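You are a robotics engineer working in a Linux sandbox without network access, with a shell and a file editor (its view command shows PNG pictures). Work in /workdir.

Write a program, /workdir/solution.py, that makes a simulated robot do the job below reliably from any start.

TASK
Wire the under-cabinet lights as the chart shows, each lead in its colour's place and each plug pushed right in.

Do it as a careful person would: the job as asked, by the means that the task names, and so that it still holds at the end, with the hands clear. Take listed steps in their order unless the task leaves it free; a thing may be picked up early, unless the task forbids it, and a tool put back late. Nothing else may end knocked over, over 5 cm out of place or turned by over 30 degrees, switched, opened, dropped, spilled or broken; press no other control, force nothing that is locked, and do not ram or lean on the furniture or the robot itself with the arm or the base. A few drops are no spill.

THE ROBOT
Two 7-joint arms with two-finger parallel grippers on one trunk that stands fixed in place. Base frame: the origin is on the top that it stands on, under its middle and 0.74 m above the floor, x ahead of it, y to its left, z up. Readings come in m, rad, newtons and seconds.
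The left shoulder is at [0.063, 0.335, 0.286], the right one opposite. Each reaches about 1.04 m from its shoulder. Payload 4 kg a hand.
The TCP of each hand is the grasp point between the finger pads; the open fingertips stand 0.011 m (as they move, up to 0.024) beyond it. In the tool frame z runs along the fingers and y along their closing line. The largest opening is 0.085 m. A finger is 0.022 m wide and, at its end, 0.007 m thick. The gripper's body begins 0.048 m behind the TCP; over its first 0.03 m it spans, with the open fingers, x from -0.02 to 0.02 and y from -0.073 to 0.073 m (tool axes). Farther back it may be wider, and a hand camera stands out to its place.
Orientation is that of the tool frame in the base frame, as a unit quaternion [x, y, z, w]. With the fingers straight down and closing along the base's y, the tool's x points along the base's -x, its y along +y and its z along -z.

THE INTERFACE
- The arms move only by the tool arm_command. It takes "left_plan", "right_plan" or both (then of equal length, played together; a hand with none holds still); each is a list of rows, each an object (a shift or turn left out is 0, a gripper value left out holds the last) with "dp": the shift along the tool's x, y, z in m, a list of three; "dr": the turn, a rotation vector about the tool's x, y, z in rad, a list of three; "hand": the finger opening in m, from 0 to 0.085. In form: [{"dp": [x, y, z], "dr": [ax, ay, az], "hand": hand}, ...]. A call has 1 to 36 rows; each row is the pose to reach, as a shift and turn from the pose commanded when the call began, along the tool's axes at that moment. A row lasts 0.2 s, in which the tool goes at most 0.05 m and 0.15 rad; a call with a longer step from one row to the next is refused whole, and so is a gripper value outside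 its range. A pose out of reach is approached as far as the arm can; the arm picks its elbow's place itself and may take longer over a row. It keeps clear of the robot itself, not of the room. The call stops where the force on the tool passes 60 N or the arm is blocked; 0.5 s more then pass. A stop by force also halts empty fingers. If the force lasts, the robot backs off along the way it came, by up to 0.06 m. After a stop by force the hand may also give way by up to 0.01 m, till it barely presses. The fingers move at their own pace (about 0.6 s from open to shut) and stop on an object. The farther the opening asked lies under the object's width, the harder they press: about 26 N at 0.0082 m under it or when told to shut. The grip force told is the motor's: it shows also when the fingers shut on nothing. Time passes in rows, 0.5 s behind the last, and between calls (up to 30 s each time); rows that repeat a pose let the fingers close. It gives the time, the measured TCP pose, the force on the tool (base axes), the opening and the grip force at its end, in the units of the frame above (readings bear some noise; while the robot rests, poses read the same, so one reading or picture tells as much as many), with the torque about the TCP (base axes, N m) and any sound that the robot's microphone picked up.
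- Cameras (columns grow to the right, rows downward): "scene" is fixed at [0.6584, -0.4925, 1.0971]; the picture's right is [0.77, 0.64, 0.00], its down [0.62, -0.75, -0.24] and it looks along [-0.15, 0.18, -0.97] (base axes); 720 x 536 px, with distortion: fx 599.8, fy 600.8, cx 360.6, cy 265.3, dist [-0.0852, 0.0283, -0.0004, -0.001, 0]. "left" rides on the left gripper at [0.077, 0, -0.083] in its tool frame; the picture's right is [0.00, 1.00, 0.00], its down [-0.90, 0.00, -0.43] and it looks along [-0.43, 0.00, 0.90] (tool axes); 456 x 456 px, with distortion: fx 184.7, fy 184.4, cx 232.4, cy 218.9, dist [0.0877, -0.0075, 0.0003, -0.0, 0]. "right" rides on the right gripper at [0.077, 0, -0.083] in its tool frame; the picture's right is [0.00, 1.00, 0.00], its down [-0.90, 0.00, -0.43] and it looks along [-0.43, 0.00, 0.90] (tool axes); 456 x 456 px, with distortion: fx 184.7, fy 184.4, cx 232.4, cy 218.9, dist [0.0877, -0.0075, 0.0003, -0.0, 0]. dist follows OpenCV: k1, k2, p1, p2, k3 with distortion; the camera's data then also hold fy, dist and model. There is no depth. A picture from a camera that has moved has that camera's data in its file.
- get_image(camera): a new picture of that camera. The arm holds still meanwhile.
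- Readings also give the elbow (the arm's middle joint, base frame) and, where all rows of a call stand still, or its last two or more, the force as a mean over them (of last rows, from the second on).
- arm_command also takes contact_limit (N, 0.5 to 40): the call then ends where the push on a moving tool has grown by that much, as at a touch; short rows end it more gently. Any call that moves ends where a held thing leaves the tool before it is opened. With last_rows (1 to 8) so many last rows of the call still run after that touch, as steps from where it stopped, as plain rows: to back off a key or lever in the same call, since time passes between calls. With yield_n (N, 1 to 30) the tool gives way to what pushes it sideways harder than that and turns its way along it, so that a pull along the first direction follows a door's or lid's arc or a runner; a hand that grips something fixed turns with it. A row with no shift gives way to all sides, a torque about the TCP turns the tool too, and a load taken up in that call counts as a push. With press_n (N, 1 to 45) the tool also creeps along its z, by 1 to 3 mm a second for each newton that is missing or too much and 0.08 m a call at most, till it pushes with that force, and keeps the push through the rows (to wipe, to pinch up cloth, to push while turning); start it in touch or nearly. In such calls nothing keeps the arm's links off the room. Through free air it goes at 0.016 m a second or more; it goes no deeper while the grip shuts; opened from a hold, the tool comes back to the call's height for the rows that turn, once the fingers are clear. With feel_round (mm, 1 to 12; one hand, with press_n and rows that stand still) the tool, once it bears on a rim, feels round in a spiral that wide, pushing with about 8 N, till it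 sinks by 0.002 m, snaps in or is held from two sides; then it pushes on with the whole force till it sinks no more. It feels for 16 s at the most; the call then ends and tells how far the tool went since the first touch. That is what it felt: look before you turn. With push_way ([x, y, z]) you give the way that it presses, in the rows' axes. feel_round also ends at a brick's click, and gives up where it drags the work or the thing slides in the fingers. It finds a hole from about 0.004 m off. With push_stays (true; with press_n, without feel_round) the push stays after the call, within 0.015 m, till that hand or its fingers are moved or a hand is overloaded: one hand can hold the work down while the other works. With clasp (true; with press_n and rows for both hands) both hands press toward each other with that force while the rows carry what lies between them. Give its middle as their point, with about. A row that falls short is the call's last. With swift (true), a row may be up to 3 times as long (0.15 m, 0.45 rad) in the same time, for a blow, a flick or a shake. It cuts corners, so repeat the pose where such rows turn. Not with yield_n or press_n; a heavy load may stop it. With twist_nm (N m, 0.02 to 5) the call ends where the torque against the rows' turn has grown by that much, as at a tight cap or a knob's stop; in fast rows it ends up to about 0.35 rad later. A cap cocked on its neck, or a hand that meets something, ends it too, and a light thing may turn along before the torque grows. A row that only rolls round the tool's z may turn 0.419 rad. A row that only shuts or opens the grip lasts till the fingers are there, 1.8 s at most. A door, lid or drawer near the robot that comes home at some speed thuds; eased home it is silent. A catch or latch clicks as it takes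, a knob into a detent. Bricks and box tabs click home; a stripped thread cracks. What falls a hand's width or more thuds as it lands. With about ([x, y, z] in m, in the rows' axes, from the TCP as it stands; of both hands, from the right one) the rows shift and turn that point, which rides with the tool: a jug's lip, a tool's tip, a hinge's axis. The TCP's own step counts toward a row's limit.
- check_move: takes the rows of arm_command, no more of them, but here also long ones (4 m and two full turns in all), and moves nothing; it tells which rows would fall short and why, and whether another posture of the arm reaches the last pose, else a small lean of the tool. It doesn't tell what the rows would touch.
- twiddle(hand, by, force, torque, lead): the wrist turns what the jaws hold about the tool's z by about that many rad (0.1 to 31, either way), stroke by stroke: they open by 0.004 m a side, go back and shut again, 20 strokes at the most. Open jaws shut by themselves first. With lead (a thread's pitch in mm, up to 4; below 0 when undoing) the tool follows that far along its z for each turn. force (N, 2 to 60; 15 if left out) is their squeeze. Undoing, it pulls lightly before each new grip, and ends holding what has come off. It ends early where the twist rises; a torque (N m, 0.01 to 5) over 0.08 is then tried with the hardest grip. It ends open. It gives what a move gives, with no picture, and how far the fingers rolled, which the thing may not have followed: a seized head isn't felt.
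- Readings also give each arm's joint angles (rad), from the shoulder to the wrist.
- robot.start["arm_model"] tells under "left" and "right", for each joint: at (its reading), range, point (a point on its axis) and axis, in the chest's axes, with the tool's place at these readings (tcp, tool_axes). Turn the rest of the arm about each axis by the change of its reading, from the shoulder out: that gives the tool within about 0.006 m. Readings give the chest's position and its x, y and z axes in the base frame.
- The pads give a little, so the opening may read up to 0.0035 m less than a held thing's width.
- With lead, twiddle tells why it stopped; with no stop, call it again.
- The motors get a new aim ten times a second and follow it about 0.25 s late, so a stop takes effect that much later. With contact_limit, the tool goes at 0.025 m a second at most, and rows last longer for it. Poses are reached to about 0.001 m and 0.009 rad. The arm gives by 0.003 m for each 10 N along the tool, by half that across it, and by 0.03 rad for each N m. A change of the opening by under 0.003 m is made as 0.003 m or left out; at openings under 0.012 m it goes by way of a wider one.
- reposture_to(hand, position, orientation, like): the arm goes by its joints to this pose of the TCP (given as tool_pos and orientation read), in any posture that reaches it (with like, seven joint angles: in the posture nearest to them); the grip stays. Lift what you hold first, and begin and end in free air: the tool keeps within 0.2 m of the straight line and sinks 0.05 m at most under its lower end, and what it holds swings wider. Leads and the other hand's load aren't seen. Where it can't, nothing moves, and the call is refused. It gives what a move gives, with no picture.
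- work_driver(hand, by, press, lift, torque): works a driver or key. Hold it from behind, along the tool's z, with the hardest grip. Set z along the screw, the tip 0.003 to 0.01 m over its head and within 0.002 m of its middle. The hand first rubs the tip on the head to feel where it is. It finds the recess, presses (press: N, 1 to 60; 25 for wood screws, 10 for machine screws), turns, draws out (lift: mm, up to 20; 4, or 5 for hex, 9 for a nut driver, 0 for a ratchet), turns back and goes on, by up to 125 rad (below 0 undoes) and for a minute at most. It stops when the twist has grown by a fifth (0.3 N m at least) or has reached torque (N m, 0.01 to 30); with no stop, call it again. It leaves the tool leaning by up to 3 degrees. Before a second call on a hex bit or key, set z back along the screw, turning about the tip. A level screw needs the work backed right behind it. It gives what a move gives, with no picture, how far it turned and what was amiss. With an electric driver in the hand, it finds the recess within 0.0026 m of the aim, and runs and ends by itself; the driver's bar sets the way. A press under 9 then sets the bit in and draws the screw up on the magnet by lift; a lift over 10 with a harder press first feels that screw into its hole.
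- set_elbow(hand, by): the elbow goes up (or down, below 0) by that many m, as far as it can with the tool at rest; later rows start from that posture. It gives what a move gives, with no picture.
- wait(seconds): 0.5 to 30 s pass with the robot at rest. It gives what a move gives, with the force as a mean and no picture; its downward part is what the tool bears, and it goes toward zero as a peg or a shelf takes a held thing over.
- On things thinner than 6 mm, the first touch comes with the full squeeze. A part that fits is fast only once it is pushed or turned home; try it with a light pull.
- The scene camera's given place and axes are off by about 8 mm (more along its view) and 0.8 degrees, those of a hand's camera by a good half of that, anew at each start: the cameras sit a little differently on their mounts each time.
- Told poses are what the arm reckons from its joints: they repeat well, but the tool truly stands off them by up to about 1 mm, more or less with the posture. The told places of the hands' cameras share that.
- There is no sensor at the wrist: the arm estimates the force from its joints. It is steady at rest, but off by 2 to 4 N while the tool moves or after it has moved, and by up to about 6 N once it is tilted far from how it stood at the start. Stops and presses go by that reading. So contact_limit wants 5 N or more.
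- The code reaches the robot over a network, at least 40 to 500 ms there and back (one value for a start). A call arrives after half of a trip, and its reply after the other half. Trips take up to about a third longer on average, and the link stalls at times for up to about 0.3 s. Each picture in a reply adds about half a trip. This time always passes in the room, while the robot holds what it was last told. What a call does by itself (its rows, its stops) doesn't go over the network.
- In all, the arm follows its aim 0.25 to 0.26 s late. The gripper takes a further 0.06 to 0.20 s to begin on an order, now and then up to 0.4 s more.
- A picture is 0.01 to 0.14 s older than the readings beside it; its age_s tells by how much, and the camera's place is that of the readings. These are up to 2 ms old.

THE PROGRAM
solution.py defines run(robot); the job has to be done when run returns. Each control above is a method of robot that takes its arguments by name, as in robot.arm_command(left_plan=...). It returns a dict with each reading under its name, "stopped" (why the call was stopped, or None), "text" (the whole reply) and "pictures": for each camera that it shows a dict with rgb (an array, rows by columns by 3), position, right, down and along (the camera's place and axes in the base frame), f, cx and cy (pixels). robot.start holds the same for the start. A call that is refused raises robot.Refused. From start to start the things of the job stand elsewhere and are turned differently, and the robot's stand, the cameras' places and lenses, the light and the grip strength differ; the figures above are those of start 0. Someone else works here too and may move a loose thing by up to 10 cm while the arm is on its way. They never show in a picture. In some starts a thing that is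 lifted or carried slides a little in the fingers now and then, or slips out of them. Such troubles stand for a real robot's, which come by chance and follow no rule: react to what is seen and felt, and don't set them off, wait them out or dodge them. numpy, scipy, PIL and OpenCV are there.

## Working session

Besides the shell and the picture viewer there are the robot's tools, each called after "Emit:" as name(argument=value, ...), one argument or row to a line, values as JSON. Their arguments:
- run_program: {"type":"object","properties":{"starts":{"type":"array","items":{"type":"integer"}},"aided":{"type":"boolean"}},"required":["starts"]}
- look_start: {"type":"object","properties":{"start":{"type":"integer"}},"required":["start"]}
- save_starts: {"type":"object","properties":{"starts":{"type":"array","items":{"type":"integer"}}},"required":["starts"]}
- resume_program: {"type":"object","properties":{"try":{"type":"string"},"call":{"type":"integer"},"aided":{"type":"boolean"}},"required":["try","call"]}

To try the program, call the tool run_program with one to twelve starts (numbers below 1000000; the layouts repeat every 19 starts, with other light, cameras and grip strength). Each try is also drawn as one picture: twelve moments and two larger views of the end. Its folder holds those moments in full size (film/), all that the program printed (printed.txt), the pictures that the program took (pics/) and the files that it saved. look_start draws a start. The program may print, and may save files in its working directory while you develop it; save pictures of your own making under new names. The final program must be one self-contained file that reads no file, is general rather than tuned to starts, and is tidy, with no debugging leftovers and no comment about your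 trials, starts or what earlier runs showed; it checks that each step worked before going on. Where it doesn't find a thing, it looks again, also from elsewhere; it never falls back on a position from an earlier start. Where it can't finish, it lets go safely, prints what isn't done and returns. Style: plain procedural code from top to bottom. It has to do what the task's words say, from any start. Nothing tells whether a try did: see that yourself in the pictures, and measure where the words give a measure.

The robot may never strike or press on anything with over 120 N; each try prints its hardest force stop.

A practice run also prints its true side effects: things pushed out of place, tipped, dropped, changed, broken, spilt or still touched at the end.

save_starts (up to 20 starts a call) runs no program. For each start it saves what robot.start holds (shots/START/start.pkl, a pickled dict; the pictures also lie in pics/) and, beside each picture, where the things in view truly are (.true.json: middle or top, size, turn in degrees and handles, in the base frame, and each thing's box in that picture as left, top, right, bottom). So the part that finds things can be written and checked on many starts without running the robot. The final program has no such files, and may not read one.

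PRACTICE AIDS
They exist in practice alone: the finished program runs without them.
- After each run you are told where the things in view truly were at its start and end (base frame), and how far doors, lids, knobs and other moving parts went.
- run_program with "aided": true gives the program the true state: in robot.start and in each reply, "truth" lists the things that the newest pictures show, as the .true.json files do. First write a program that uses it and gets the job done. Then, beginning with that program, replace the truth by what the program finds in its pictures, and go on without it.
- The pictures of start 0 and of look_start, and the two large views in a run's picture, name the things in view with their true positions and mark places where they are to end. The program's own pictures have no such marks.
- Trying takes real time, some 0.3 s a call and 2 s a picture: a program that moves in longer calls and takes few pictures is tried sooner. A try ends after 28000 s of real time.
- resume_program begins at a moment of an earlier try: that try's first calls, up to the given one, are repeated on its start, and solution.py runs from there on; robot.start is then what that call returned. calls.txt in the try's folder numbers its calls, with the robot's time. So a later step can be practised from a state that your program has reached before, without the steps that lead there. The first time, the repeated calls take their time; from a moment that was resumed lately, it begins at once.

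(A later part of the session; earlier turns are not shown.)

View /workdir/v/a.png

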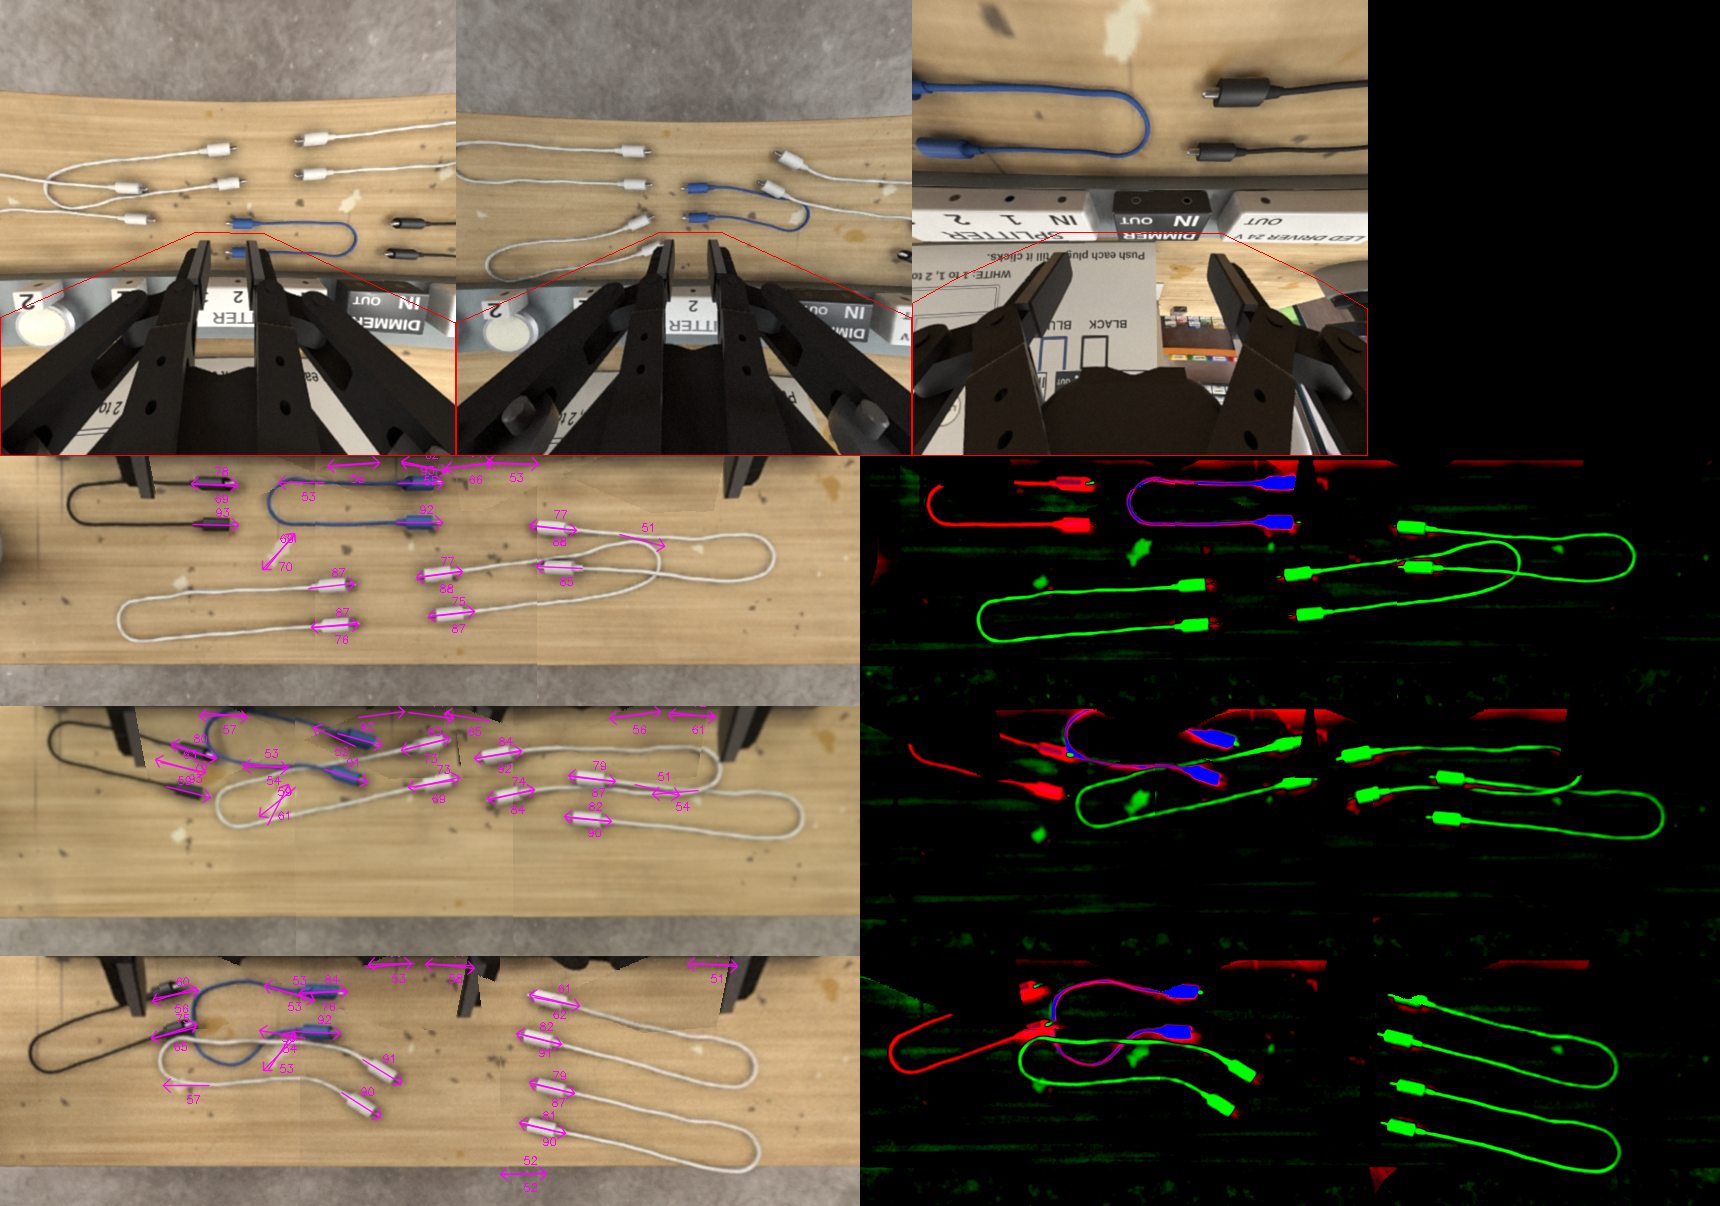

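```bash
cd /workdir; ls; cat build.sh; for f in src/*.py; do echo "=== $f"; cat $f; done
```

```text
ba.py
base.py
build.sh
cal0.pkl
cal7.pkl
common.py
e1.py
pics
runs
shots
solution.py
src
start0
t_cal.py
t_det.py
t_mos.py
v
#!/bin/bash
cd /workdir && cat src/*.py "$@" > solution.py && python3 -c "import solution"
=== src/00_head.py
"""Wire the under-cabinet lights as the chart shows, with the right hand and its camera."""
import cv2
import numpy as np
from scipy.ndimage import maximum_filter
from scipy.optimize import least_squares, minimize
from scipy.spatial.transform import Rotation

# The rail, in m from the driver's socket: x along the rail, y into the sockets.
SOCKETS = {
    "driver OUT": 0.0, "dimmer IN": 0.065, "dimmer OUT": 0.109, "splitter IN": 0.172,
    "splitter 1": 0.214, "splitter 2": 0.255, "splitter 3": 0.296,
    "light 1": 0.387, "light 2": 0.487, "light 3": 0.587,
}
SOCKET_Z = 0.031
BOX_TOP = 0.043
PLATE = (-0.127, 0.648, -0.002, 0.088)

# What the chart shows.
CHART = [
    ("black", "driver OUT", "dimmer IN"),
    ("blue", "dimmer OUT", "splitter IN"),
    ("white", "splitter 3", "light 3"),
    ("white", "splitter 2", "light 2"),
    ("white", "splitter 1", "light 1"),
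]

# A plug, in m from the middle of its body.
PLUG_RADIUS = 0.007
BODY_HALF = 0.0137
PLUG_HALF = 0.023
CABLE_LENGTH = {"black": 0.28, "blue": 0.28, "white": 0.42}

# The robot.
SHOULDER = np.array([0.06, -0.333, 0.286])
WRIST_TO_TCP = 0.31
FINGER_END = 0.024
CAMERA_IN_TOOL = np.array([0.077, 0.0, -0.083])
SIGHT_IN_TOOL = np.array([-0.43, 0.0, 0.903])
DOWN = np.diag([-1.0, 1.0, -1.0])
UP = np.array([0.0, 0.0, 1.0])

state = {}


def turn(vector):
    return Rotation.from_rotvec(vector).as_matrix()


def unit(vector):
    return np.asarray(vector, float) / np.linalg.norm(vector)


def level(heading):
    return np.array([np.cos(heading), np.sin(heading), 0.0])


def wrap(angle):
    return (angle + np.pi) % (2 * np.pi) - np.pi


=== src/10_motion.py
# ---------------------------------------------------------------- moving the arms

def pose(side="right"):
    reply = state["reply"]
    return (np.array(reply[side + "_tool_pos"], float),
            Rotation.from_quat(reply[side + "_orientation"]).as_matrix())


def tool_axes(heading, pitch=0.0, roll=0.0):
    """Fingers down, camera on the far side from the heading; pitch swings the fingers towards the heading."""
    return Rotation.from_euler("ZXY", [heading, roll, -pitch]).as_matrix() @ DOWN


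def wrist_from_shoulder(place, axes):
    return place - WRIST_TO_TCP * axes[:, 2] - SHOULDER


def lean_and_spin(place, axes):
    """The tool's lean from upright, and its heading counted within the one turn that the wrist has."""
    axis = np.cross(-UP, axes[:, 2])
    size = np.linalg.norm(axis)
    lean = axis * (np.arctan2(size, -axes[2, 2]) / size if size > 1e-9 else 1.0)
    upright = turn(-lean) @ axes
    wrist = wrist_from_shoulder(place, axes)
    bearing = np.arctan2(wrist[1], wrist[0])
    return lean, bearing + (np.arctan2(-upright[1, 0], -upright[0, 0]) - bearing) % (2 * np.pi)


def strain(place, axes):
    """How far a pose lies outside what the right arm reaches with ease (0 inside), in m."""
    wrist = wrist_from_shoulder(place, axes)
    reach = np.linalg.norm(wrist)
    spin = lean_and_spin(place, axes)[1] - np.arctan2(wrist[1], wrist[0])
    return (max(0.0, reach - 0.70) + max(0.0, 0.275 - np.hypot(wrist[0], wrist[1]))
            + 0.2 * max(0.0, abs(spin - np.pi) - 2.65))


def command(robot, rows, side="right", **options):
    state["reply"] = robot.arm_command(**{side + "_plan": rows}, **options)
    return state["reply"]


def move(robot, way, side="right", step=0.045, opening=None, **options):
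    """Go through the poses of way; True if the last one was reached."""
    start = state["aim"].get(side) or pose(side)
    poses = []
    for (p0, a0), (p1, a1) in zip([start] + way, way):
        (lean0, spin0), (lean1, spin1) = lean_and_spin(p0, a0), lean_and_spin(p1, a1)
        spin = spin1 - spin0 if side == "right" else wrap(spin1 - spin0)
        count = max(np.linalg.norm(p1 - p0) / step, np.hypot(np.linalg.norm(lean1 - lean0), spin) / 0.135, 1)
        count = int(np.ceil(count))
        for share in np.arange(1, count + 1) / count:
            poses.append((p0 + share * (p1 - p0),
                          turn(lean0 + share * (lean1 - lean0)) @ turn(UP * (spin0 + share * spin)) @ DOWN))
    for first in range(0, len(poses), 20):
        part = poses[first:first + 20]
        rows = [{"dp": (start[1].T @ (p - start[0])).tolist(),
                 "dr": Rotation.from_matrix(start[1].T @ a).as_rotvec().tolist()} for p, a in part]
        if opening is not None:
            rows[0]["hand"] = opening
        reply = command(robot, rows, side, **options)
        start = state["aim"][side] = part[-1]
        if reply["stopped"] or np.linalg.norm(pose(side)[0] - start[0]) > 0.004:
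            state["aim"][side] = None
            return False
    return True


def set_fingers(robot, opening):
    return command(robot, [{"hand": opening}])["right_opening"]


def park_left_hand(robot):
    """Up from over the chart, then back and aside."""
    place, axes = pose("left")
    raised = np.array([min(place[0], 0.48), place[1], 0.37])
    move(robot, [(raised, axes)], "left")
    move(robot, [(np.array([0.36, 0.25, 0.39]), axes)], "left")


def camera_pose(target, distance, heading, pitch):
    """The tool's pose that aims its camera at target, leaning no more than the arm's reach needs."""
    options = []
    for roll in np.radians(np.arange(-40, 41, 5)):
        axes = turn([0.0, -roll, 0.0]) @ tool_axes(heading, pitch)
        place = target - axes @ (distance * SIGHT_IN_TOOL + CAMERA_IN_TOOL)
        options.append((strain(place, axes) + 0.01 * abs(roll), place, axes))
    return min(options, key=lambda option: option[0])[1:]


=== src/20_camera.py
# ---------------------------------------------------------------- pictures

def corrected(picture, error):
    """The picture with its camera shifted and turned by error, given in the camera's own axes."""
    axes = np.stack([picture["right"], picture["down"], picture["along"]], axis=1)
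    right, down, along = (axes @ turn(error[3:])).T
    return dict(picture, position=picture["position"] + axes @ error[:3], right=right, down=down, along=along)


def project(picture, points):
    offset = np.asarray(points, float) - picture["position"]
    depth = np.maximum(offset @ picture["along"], 1e-3)
    x = np.clip(offset @ picture["right"] / depth, -1.6, 1.6)
    y = np.clip(offset @ picture["down"] / depth, -1.6, 1.6)
    k1, k2, p1, p2, k3 = picture["dist"]
    r2 = x * x + y * y
    gain = 1 + r2 * (k1 + r2 * (k2 + r2 * k3))
    return np.stack([picture["cx"] + picture["f"] * (x * gain + 2 * p1 * x * y + p2 * (r2 + 2 * x * x)),
                     picture["cy"] + picture["fy"] * (y * gain + p1 * (r2 + 2 * y * y) + 2 * p2 * x * y)], axis=-1)


def sample(picture, points):
    """The colours that the picture shows at a grid of points, and where it shows them at all."""
    pixels = project(picture, points).astype(np.float32)
    colours = cv2.remap(picture["rgb"].astype(np.float32), pixels, None, cv2.INTER_CUBIC,
                        borderMode=cv2.BORDER_REPLICATE)
    return np.maximum(colours, 1.0), cv2.remap(picture["clear"], pixels, None, cv2.INTER_NEAREST) > 0


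def plane(origin, across, along, shape, cell):
    """A grid of points: columns go across, rows go along."""
    rows, columns = np.mgrid[:shape[0], :shape[1]] * cell
    return origin + columns[..., None] * np.asarray(across) + rows[..., None] * np.asarray(along)


def with_outline(picture, place, axes, opening):
    """Marks the part of a hand picture that the gripper does not hide."""
    clear = np.ones(picture["rgb"].shape[:2], np.uint8)
    half = opening / 2 + 0.011
    corners = [(0.013, half, FINGER_END + 0.003), (0.018, half + 0.022, -0.018), (0.022, 0.08, -0.05),
               (0.045, 0.08, -0.09)]
    points = np.array([(x, side * y, z) for x, y, z in corners for side in (-1, 1)])
    hull = cv2.convexHull(project(picture, place + points @ axes.T).astype(np.int32))
    cv2.fillConvexPoly(clear, hull, 0)
    return dict(picture, clear=clear)


def scene_picture(robot):
    picture = robot.get_image(camera="scene")["pictures"]["scene"]
    return dict(picture, clear=np.ones(picture["rgb"].shape[:2], np.uint8))


def hand_picture(robot):
    picture = corrected(robot.get_image(camera="right")["pictures"]["right"], state["camera error"])
    return with_outline(picture, *pose(), state["reply"]["right_opening"])


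def peak(scores):
    """Row, column and height of the highest score, between the cells."""
    row, column = np.unravel_index(scores.argmax(), scores.shape)
    padded = np.pad(scores, 1, mode="reflect")
    place = []
    for index, (a, b, c) in ((row, padded[row:row + 3, column + 1]), (column, padded[row + 1, column:column + 3])):
        place.append(index + (a - c) / (2 * min(a - 2 * b + c, -1e-9)))
    return place[0], place[1], scores[row, column]


=== src/30_rail.py
# ---------------------------------------------------------------- the rail and its sockets

def on_rail(rail, x, y, z):
    """A point given in the rail's axes; the rail is (x, y, turn) of the driver's socket."""
    return np.array([rail[0], rail[1], z]) + x * level(rail[2]) + y * level(rail[2] + np.pi / 2)


def socket_place(rail, name):
    return on_rail(rail, SOCKETS[name], 0.0, SOCKET_Z)


def find_rail(picture):
    """The rail's pose from its pattern of pale and dark tops, and how well that fits."""
    cell = 0.002
    y, x = np.mgrid[-0.014:0.09:cell, -0.13:0.65:cell]
    pattern = np.full(x.shape, 0.4, np.float32)
    for low, high, shade in ((-0.107, 0.022, 1.0), (0.046, 0.128, 0.2), (0.152, 0.316, 1.0)):
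        pattern[(x > low) & (x < high) & (y > 0) & (y < 0.052)] = shade
    for name in ("light 1", "light 2", "light 3"):
        pattern[np.hypot(x - SOCKETS[name], y - 0.045) < 0.028] = 0.95
        pattern[(abs(x - SOCKETS[name]) < 0.014) & (y > 0) & (y < 0.024)] = 0.9
    best = (-1.0, None)
    for angle in np.radians(np.arange(-20, 20.1, 1.0)):
        across, along = level(angle), level(angle + np.pi / 2)
        origin = np.array([0.55, -0.15, BOX_TOP]) - 0.65 * across - 0.3 * along
        colours, _ = sample(picture, plane(origin, across, along, (300, 650), cell))
        row, column, score = peak(cv2.matchTemplate(colours[..., 2].copy(), pattern, cv2.TM_CCOEFF_NORMED))
        if score > best[0]:
            corner = origin + (column * cell - x[0, 0]) * across + (row * cell - y[0, 0]) * along
            best = (score, np.array([corner[0], corner[1], angle]))
    return best[1], best[0]


def find_holes(picture, rail, slack):
    """The pixels of the sockets on the pale boxes, looked for within slack of where the rail puts them."""
    cell, half = 0.0005, 12
    radius = np.hypot(*np.mgrid[-half:half + 1, -half:half + 1]) * cell
    hole = cv2.GaussianBlur((radius > 0.0032).astype(np.float32), (0, 0), 1.3)
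    across, inward = level(rail[2]), level(rail[2] + np.pi / 2)
    sights = {name: socket_place(rail, name) - picture["position"] for name in SOCKETS if "dimmer" not in name}
    names = [name for name, sight in sights.items() if np.linalg.norm(sight) < 0.25 and unit(sight) @ inward > 0.42]
    reach = int(slack / cell) + half
    best = (0.0, {})
    for depth in np.linspace(-slack, slack, 2 * int(slack / 0.005) + 1):
        maps = {}
        for name in names:
            origin = socket_place(rail, name) + depth * inward - reach * cell * (across + UP)
            colours, seen = sample(picture, plane(origin, across, UP, (2 * reach + 1,) * 2, cell))
            scores = cv2.matchTemplate(colours.mean(axis=2), hole, cv2.TM_CCOEFF_NORMED)
            whole = cv2.erode(seen.astype(np.uint8), np.ones_like(hole, np.uint8))[half:-half, half:-half]
            maps[name] = (origin, scores * whole)
        if not maps:
            break
        votes = sum(cv2.dilate(np.maximum(scores - 0.7, 0), np.ones((7, 7))) for _, scores in maps.values())
        row, column, vote = peak(cv2.blur(votes, (5, 5)))
        if vote > best[0]:
            best = (vote, {})
            for name, (origin, scores) in maps.items():
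                rows, columns = np.indices(scores.shape)
                r, c, score = peak(np.where(np.hypot(rows - row, columns - column) * cell < 0.004, scores, 0.0))
                if score > 0.78:
                    best[1][name] = project(picture, origin + (c + half) * cell * across + (r + half) * cell * UP)
    return best[1]


def fit_rail_and_camera(pictures, rail):
    """The rail's pose and the hand camera's error that make all pictures agree, and whether they do."""
    values = np.r_[rail, np.zeros(6)]
    spread = np.array([0.05, 0.05, 0.05, 0.005, 0.005, 0.008, 0.01, 0.01, 0.01])
    guess = values.copy()
    for slack in (0.035, 0.012, 0.004):
        holes = [find_holes(corrected(picture, values[3:]), values[:3], slack) for picture in pictures]

        def misses(trial):
            parts = [0.3 * (trial - guess) / spread]
            for picture, found in zip(pictures, holes):
                camera = corrected(picture, trial[3:])
                parts += [project(camera, socket_place(trial, name)) - pixel for name, pixel in found.items()]
            return np.concatenate(parts)

        values = least_squares(misses, values, loss="soft_l1", f_scale=0.5, x_scale=spread).x
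    errors = np.linalg.norm(misses(values)[9:].reshape(-1, 2), axis=1)
    good = np.sum(errors < 0.8) >= max(14, 0.8 * len(errors)) and sum(map(bool, holes)) >= len(pictures) - 1
    return values[:3], values[3:], good


def measure_rail(robot, rail):
    """Look into the sockets from several sides; this also tells how the camera sits on the hand."""
    views = [(0.10, 0.17, 90, 30), (0.22, 0.17, 60, 28), (0.25, 0.17, 90, 8), (0.28, 0.16, 125, 28),
             (0.30, 0.20, 90, 40), (0.50, 0.17, 85, 25)]
    state["camera error"] = np.zeros(6)
    pictures = []
    for x, distance, heading, pitch in views:
        target = on_rail(rail, x, 0.0, SOCKET_Z + 0.008)
        place, axes = camera_pose(target, distance, rail[2] + np.radians(heading), np.radians(pitch))
        way = [(place, axes)] if pictures else [(place + 0.07 * UP, axes), (place, axes)]
        move(robot, way, opening=0.085)
        pictures.append(hand_picture(robot))
    return fit_rail_and_camera(pictures, rail)


=== src/40_leads.py
# ---------------------------------------------------------------- finding plugs and following cables

CELL = 0.001
LEAD_PLANE = 0.006
WAYS = 48
STRIDE = 0.004


def colour_maps(colours, seen):
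    """How white, blue and black each cell is (0 to 1), against the bench round it."""
    if not seen.any():
        return {colour: np.zeros(seen.shape, np.float32) for colour in CABLE_LENGTH}
    filled = np.where(seen[..., None], colours, np.median(colours[seen], axis=0))
    bench = cv2.medianBlur(np.clip(filled, 1, 255).astype(np.uint8), 61).astype(np.float32)
    red, _, blue = np.moveaxis(cv2.GaussianBlur(filled.astype(np.float32), (0, 0), 0.6) / bench, 2, 0)
    maps = {"white": np.clip((blue - 1.06) / 0.5, 0, 1) * np.clip((red - 0.62) / 0.2, 0, 1),
            "blue": np.clip((blue / red - 1.3) / 1.1, 0, 1) * np.clip((0.85 - red) / 0.15, 0, 1),
            "black": np.clip((0.8 - red) / 0.4, 0, 1) * np.clip((2.3 - blue / red) / 0.5, 0, 1)}
    return {colour: (values * seen).astype(np.float32) for colour, values in maps.items()}


def bench_view(pictures, rail, low, high):
    """A plan of the bench between two corners (base x, y), each part from the nearest picture."""
    origin = np.array([low[0], low[1], LEAD_PLANE])
    shape = (round((high[1] - low[1]) / CELL), round((high[0] - low[0]) / CELL))
    points = plane(origin, [1, 0, 0], [0, 1, 0], shape, CELL)
    along, inward = ((points - on_rail(rail, 0, 0, 0)) @ level(rail[2] + angle) for angle in (0, np.pi / 2))
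    bare = (inward < PLATE[2] - 0.002) | (along < PLATE[0] - 0.03) | (along > PLATE[1] + 0.03)
    bare &= np.hypot(points[..., 0] - SHOULDER[0], points[..., 1] - SHOULDER[1]) > 0.065
    view = {colour: np.zeros(shape, np.float32) for colour in CABLE_LENGTH}
    nearest = np.full(shape, np.inf)
    for picture in pictures:
        colours, seen = sample(picture, points)
        distance = np.where(seen & bare, np.linalg.norm(points - picture["position"], axis=2), np.inf)
        for colour, values in colour_maps(colours, seen & bare).items():
            view[colour] = np.where(distance < nearest, values, view[colour])
        nearest = np.minimum(nearest, distance)
    return dict(view, origin=origin[:2], seen=np.isfinite(nearest), pictures=pictures)


def read(view, values, points):
    """A map's values at points of the bench; 0 outside."""
    cells = ((np.asarray(points)[..., :2] - view["origin"]) / CELL).astype(np.float32)
    flat = cv2.remap(values, cells.reshape(-1, cells.shape[-2], 2), None, cv2.INTER_LINEAR)
    return flat.reshape(cells.shape[:-1])


def half_width(along):
    """A plug's outline with the start of its cable; the bright pin is left out."""
    return np.interp(along, [-PLUG_HALF - 0.0005, -PLUG_HALF, -BODY_HALF - 0.001, -BODY_HALF - 0.0005,
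                             BODY_HALF + 0.0005, BODY_HALF + 0.001],
                     [0.0018, 0.0028, 0.0036, PLUG_RADIUS, PLUG_RADIUS, -0.002])


def plug_shape(along, across):
    """The outline as a soft mask, and the patch over which it is compared."""
    shape = np.clip((half_width(along) - abs(across)) / 0.002 + 0.5, 0, 1)
    patch = (along > -0.031) & (along < 0.02) & (abs(across) < np.maximum(half_width(along) + 0.0035, 0.007))
    return shape, patch & ~((along > BODY_HALF + 0.001) & (abs(across) < 0.0028))


def likeness(covariance, variance, shape_variance):
    """The correlation with the outline, lessened where the contrast is weak."""
    return covariance / np.sqrt((variance + 0.012) * shape_variance)


def settle_plug(view, colour, centre, heading):
    """The nearby pose at which the plug's outline fits best."""
    across, along = np.mgrid[-0.012:0.0121:CELL, -0.032:0.0211:CELL]
    shape, patch = plug_shape(along, across)
    along, across, shape = along[patch], across[patch], shape[patch] - shape[patch].mean()

    def misfit(values):
        ahead, aside = level(values[2] / 15)[:2], level(values[2] / 15 + np.pi / 2)[:2]
        found = read(view, view[colour], values[:2] * CELL + np.outer(along, ahead) + np.outer(across, aside))
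        return -likeness(np.mean(found * shape), found.var(), shape.var())

    start = np.r_[np.asarray(centre[:2]) / CELL, heading * 15]
    fit = minimize(misfit, start, method="Nelder-Mead",
                   options={"initial_simplex": start + np.vstack([np.zeros(3), np.eye(3)]), "xatol": 0.05, "fatol": 1e-3})
    return {"colour": colour, "centre": fit.x[:2] * CELL, "heading": wrap(fit.x[2] / 15), "score": -fit.fun}


def find_plugs(view, colour, least=0.5):
    """All that looks like a loose plug of this colour, best first; one body may come up pointing both ways."""
    values = view[colour]
    y, x = np.mgrid[-0.033:0.0331:CELL, -0.033:0.0331:CELL]
    headings = np.arange(24) * np.pi / 12
    scores = []
    for heading in headings:
        shape, patch = plug_shape(x * np.cos(heading) + y * np.sin(heading), y * np.cos(heading) - x * np.sin(heading))
        weight = (patch / patch.sum()).astype(np.float32)
        mean, square, covariance = (
            cv2.filter2D(source, -1, kernel.astype(np.float32), borderType=cv2.BORDER_CONSTANT)
            for source, kernel in ((values, weight), (values ** 2, weight), (values, weight * (shape - shape[patch].mean()))))
        scores.append(likeness(covariance, np.maximum(square - mean ** 2, 0), shape[patch].var()))
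    scores = np.array(scores)
    tops = (scores > least - 0.05) & (scores == maximum_filter(scores, (7, 13, 13), mode=("wrap", "nearest", "nearest")))
    found = sorted(zip(scores[tops], *np.nonzero(tops)), reverse=True)[:40]
    fitted = [settle_plug(view, colour, view["origin"] + CELL * np.array([column, row]), headings[way])
              for _, way, row, column in found]
    plugs = []
    for plug in sorted(fitted, key=lambda plug: -plug["score"]):
        rivals = [other for other in plugs if same_body(plug, other)]
        reverse = len(rivals) == 1 and abs(wrap(plug["heading"] - rivals[0]["heading"])) > 2.6
        if plug["score"] > least and (not rivals or (reverse and plug["score"] > rivals[0]["score"] - 0.12)):
            plugs.append(plug)
    return plugs


def same_body(plug, other):
    offset = other["centre"] - plug["centre"]
    ahead = level(plug["heading"])[:2]
    return abs(offset @ ahead) < 0.02 and abs(offset[0] * ahead[1] - offset[1] * ahead[0]) < 0.0105


def cable_costs(view, colour):
    """For each direction and cell, how little it looks as if a cable of this colour ran through (0 to 1)."""
    values = view[colour]
    y, x = np.mgrid[-7:8, -7:8]
    costs = []
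    for heading in np.arange(WAYS // 2) * 2 * np.pi / WAYS:
        along, across = x * np.cos(heading) + y * np.sin(heading), y * np.cos(heading) - x * np.sin(heading)
        kernel = np.exp(-0.5 * (along / 3.0) ** 2 - 0.5 * (across / 0.7) ** 2).astype(np.float32)
        costs.append(cv2.filter2D(values, -1, kernel / kernel.sum()))
    costs = np.array(costs)
    strongest = np.maximum(maximum_filter(costs.max(axis=0), 5), 0.4)
    costs = 1 - costs / strongest
    covered = np.max([view[other] for other in CABLE_LENGTH if other != colour], axis=0)
    return np.minimum(costs, np.where(view["seen"], 1 - 0.5 * covered, 0.6)).astype(np.float32)


def follow_cable(view, costs, start, heading, ends, length):
    """For each end, (place, direction), the cheapest smooth way to it of about this length: (cost, points)."""
    vectors = np.array([level(way * 2 * np.pi / WAYS)[:2] for way in range(WAYS)])
    aside, bend = (grid.ravel() for grid in np.mgrid[-3:4, -3:4])
    place = start + np.outer(aside * CELL, level(heading + np.pi / 2)[:2])
    way = (round(heading * WAYS / (2 * np.pi)) + bend) % WAYS
    cost = 0.05 * (aside ** 2 + bend ** 2)
    history = []
    best = [(np.inf, 0, 0)] * len(ends)
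    bends = np.arange(-3, 4)
    for step in range(int((length + 0.05) / STRIDE)):
        parent = np.repeat(np.arange(len(cost)), len(bends))
        bend = np.tile(bends, len(cost))
        way = (way[parent] + bend) % WAYS
        place = place[parent] + STRIDE * vectors[way]
        column, row = np.rint((place - view["origin"]) / CELL).astype(int).T
        inside = (row >= 0) & (row < costs.shape[1]) & (column >= 0) & (column < costs.shape[2])
        cost = cost[parent] + 0.06 * bend ** 2 + np.where(
            inside, costs[way % (WAYS // 2), row * inside, column * inside], 0.6)
        order = np.argsort(cost)
        order = order[cost[order] < cost[order[0]] + 16]
        keys = ((row[order] + 500) // 2 * 2000 + (column[order] + 500) // 2) * WAYS + way[order]
        keep = order[np.sort(np.unique(keys, return_index=True)[1])][:8000]
        place, way, cost = place[keep], way[keep], cost[keep]
        history.append((place, parent[keep]))
        wrong_length = (step + 1) * STRIDE - length
        if wrong_length < -0.05:
            continue
        for index, (end, direction) in enumerate(ends):
            total = (cost + np.sum((place - end) ** 2, axis=1) / 0.004 ** 2
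                     + 8 * (1 - vectors[way] @ level(direction)[:2]) + (wrong_length / 0.01) ** 2)
            best[index] = min(best[index], (total.min(), step, total.argmin()))
    ways = []
    for total, step, index in best:
        points = []
        for place, parent in history[step::-1]:
            points.append(place[index])
            index = parent[index]
        ways.append((total, np.array(points[::-1])))
    return ways


def cable_end(plug):
    return plug["centre"] - PLUG_HALF * level(plug["heading"])[:2]


=== src/90_run.py
def run(robot):
    state.update(reply=robot.start, aim={})
    park_left_hand(robot)
    rail, score = find_rail(scene_picture(robot))
    print('coarse', rail.round(4), score)
    rail, error, good = measure_rail(robot, rail)
    state['camera error'] = error
    print('CAL', rail.round(5).tolist(), error.round(5).tolist(), good)
    for x in (0.52, 0.26, 0.0):
        place, axes = camera_pose(on_rail(rail, x, -0.09, 0.0), 0.25, np.pi/2, np.radians(-15))
        print(move(robot, [(place, axes)], opening=0.024), place.round(3), state['reply']['right_joint angles'])
        hand_picture(robot)
    scene_picture(robot)
```

```bash
cd /workdir; cat common.py; cat t_cal.py; cat t_det.py; ls runs
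```

```text
import pickle, json, numpy as np, cv2
def load(s): return pickle.load(open(f'/workdir/shots/{s}/start.pkl','rb'))
def truth(s,c='scene'): return json.load(open(f'/workdir/shots/{s}/pics/000_{c}.true.json'))['things']
def project(cam,P):
    P=np.asarray(P,float); d=P-np.asarray(cam['position'])
    z=d@np.asarray(cam['along']); x=d@np.asarray(cam['right'])/z; y=d@np.asarray(cam['down'])/z
    k1,k2,p1,p2,k3=cam['dist']; r2=x*x+y*y; g=1+r2*(k1+r2*(k2+r2*k3))
    return np.stack([cam['cx']+cam['f']*(x*g+2*p1*x*y+p2*(r2+2*x*x)),cam['cy']+cam['fy']*(y*g+p1*(r2+2*y*y)+2*p2*x*y)],-1)
def ortho(cam,z,x0,x1,y0,y1,res):
    X,Y=np.meshgrid(np.arange(x0,x1,res),np.arange(y1,y0,-res))
    uv=project(cam,np.stack([X,Y,X*0+z],-1)).astype(np.float32)
    return cv2.remap(cam['rgb'],uv[...,0],uv[...,1],cv2.INTER_CUBIC)
def loadpic(path):
    cam=json.load(open(path[:-4]+'.json')); cam={k:(np.array(v) if isinstance(v,list) else v) for k,v in cam.items()}
    cam['rgb']=cv2.imread(path)[...,::-1].copy(); return cam
def save(p,im): cv2.imwrite(p,np.ascontiguousarray(im[...,::-1]) if im.ndim==3 else im)
def sheet(files,out,cols=3,scale=1.0,crop=None):
    ims=[]
    for f in files:
        im=cv2.imread(f)
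        if crop: im=im[crop[1]:crop[3],crop[0]:crop[2]]
        im=cv2.resize(im,None,fx=scale,fy=scale,interpolation=cv2.INTER_CUBIC)
        cv2.putText(im,f.split('/')[-1][:-4],(4,14),0,0.45,(0,255,255),1); ims.append(im)
    h=max(i.shape[0] for i in ims); w=max(i.shape[1] for i in ims)
    ims=[cv2.copyMakeBorder(i,0,h-i.shape[0],0,w-i.shape[1],0) for i in ims]
    while len(ims)%cols: ims.append(ims[0]*0)
    cv2.imwrite(out,np.vstack([np.hstack(ims[k:k+cols]) for k in range(0,len(ims),cols)]))
def ortho_y(cam,y,x0,x1,z0,z1,res):
    X,Z=np.meshgrid(np.arange(x0,x1,res),np.arange(z1,z0,-res))
    uv=project(cam,np.stack([X,X*0+y,Z],-1)).astype(np.float32)
    return cv2.remap(cam['rgb'],uv[...,0],uv[...,1],cv2.INTER_CUBIC)
def ray(cam,uv):
    K=np.array([[cam['f'],0,cam['cx']],[0,cam['fy'],cam['cy']],[0,0,1]])
    n=cv2.undistortPointsIter(np.asarray(uv,float).reshape(-1,1,2),K,np.asarray(cam['dist'],float),None,None,(3,50,1e-9)).reshape(-1,2)
    d=n[:,:1]*cam['right']+n[:,1:]*cam['down']+cam['along']
    return d/np.linalg.norm(d,axis=1,keepdims=True)
def tri(obs):
    A=np.zeros((3,3));b=np.zeros(3)
    for cam,uv in obs:
        d=ray(cam,uv)[0]; M=np.eye(3)-np.outer(d,d); A+=M; b+=M@cam['position']
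    return np.linalg.solve(A,b)
from scipy.spatial.transform import Rotation as Rot
def fix(cam,e):
    c=dict(cam); M=np.stack([cam['right'],cam['down'],cam['along']],1)
    c['position']=cam['position']+M@e[:3]; M=M@Rot.from_rotvec(e[3:6]).as_matrix()
    c['right'],c['down'],c['along']=M.T
    return c
def grid(im,x0,y1,res,step=0.01,lab=1):
    im=np.ascontiguousarray(im)
    for x in np.arange(np.ceil(x0/step)*step,x0+im.shape[1]*res,step):
        u=int(round((x-x0)/res)); cv2.line(im,(u,0),(u,8),(255,255,0),1)
        if round(x/step)%lab==0: cv2.putText(im,f'{x*1000:.0f}',(u-10,20),0,0.35,(255,255,0),1)
    for y in np.arange(np.floor(y1/step)*step,y1-im.shape[0]*res,-step):
        v=int(round((y1-y)/res)); cv2.line(im,(0,v),(8,v),(255,255,0),1)
        if round(y/step)%lab==0: cv2.putText(im,f'{y*1000:.0f}',(10,v+4),0,0.35,(255,255,0),1)
    return im
def br(im,g=1.7): return np.clip(im*g,0,255).astype(np.uint8)
import glob,re
def handpic(path,err,opening=0.024):
    import solution as S
    p=loadpic(path)
    M=np.stack([p['right'],p['down'],p['along']],1)
    T=np.array([[0,1,0],[-0.903,0,-0.43],[-0.43,0,0.903]]).T
    axes=M@T.T; place=p['position']-axes@S.CAMERA_IN_TOOL
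    q=S.with_outline(S.corrected(p,np.array(err)),place,axes,opening); q['tool']=(place,axes); return q
def scenepic(path):
    p=loadpic(path); p['clear']=np.ones(p['rgb'].shape[:2],np.uint8); return p
def mosaic(view):
    import solution as S
    G=S.plane(np.r_[view['origin'],S.LEAD_PLANE],[1,0,0],[0,1,0],view['seen'].shape,0.001)
    P=view['pictures']; C=[S.sample(p,G) for p in P]
    dist=np.stack([np.linalg.norm(G-p['position'],axis=2)+10*~c[1] for p,c in zip(P,C)])
    k=dist.argmin(0); M=np.take_along_axis(np.stack([c[0] for c in C]),k[None,...,None],0)[0]
    M=M*150/np.median(M[...,1])
    return np.ascontiguousarray(M.clip(0,255).astype(np.uint8)[::-1])
def px(view,p,k=1): 
    c=(np.asarray(p)[:2]-view['origin'])/0.001
    return int(round((c[0]+.5)*k)),int(round((view['seen'].shape[0]-0.5-c[1])*k))
def mapimg(view): return np.ascontiguousarray((np.stack([view['black'],view['white'],view['blue']],-1)*255).astype(np.uint8)[::-1])
def drawplug(im,view,p,col=(255,0,255),k=1):
    import solution as S
    a=S.level(p['heading'])[:2]
    cv2.arrowedLine(im,px(view,p['centre']-0.023*a,k),px(view,p['centre']+0.023*a,k),col,1,cv2.LINE_AA,tipLength=0.2)
    cv2.putText(im,f"{p['score']*100:.0f}",px(view,p['centre']+[0,0.009*(1 if a[0]>0 else -2)],k),0,0.36,col,1)
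from common import *
import solution as S, time
cal={}
for d in sorted(glob.glob('runs/007*')):
    f=sorted(glob.glob(d+'/pics/*right.png'))
    rail,_=S.find_rail(scenepic(sorted(glob.glob(d+'/pics/*scene.png'))[1]))
    P=[handpic(x,np.zeros(6),0.085) for x in f[1:7]]
    for off in [(0,0,0),(0.015,0.015,0),(-0.015,-0.015,0.02)]:
        t=time.time()
        r,e,g=S.fit_rail_and_camera(P,rail+off)
        print(d,r.round(4),(e*1e3).round(1),g,[len(S.find_holes(S.corrected(p,e),r,0.004)) for p in P],round(time.time()-t,1))
        if off[0]==0: cal[d]=(r,e)
pickle.dump(cal,open('cal7.pkl','wb'))
from common import *
import solution as S, time
cal=pickle.load(open('cal7.pkl','rb'))
out=[]
for d in sorted(cal):
    r,e=cal[d]; t=time.time()
    P=[handpic(x,e) for x in sorted(glob.glob(d+'/pics/*right.png'))[7:10]]
    v=S.bench_view(P,r,r[:2]+[-0.17,-0.25],r[:2]+[0.69,0.0])
    im=mosaic(v); m=mapimg(v)
    T=[t for t in truth(int(d.split('start')[1])) if 'plug' in t['name']]
    for c in S.CABLE_LENGTH:
        pl=S.find_plugs(v,c)
        for p in pl: drawplug(im,v,p)
        er=[min(np.linalg.norm(p['centre']-t['centre'][:2]) for t in T)*1e3 for p in pl]
        print(d,c,[(round(float(p['score']),2),round(float(x),1)) for p,x in zip(pl,er)])
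    print(time.time()-t)
    out.append(np.hstack([im,m]))
save('v/a.png',np.vstack(out[:4])); save('v/b.png',np.vstack(out[4:]))
002_start0
003_start0
004_start0
005_start0
006_start0
007_start1
007_start14
007_start17
007_start2
007_start5
007_start6
007_start8
007_start9
```

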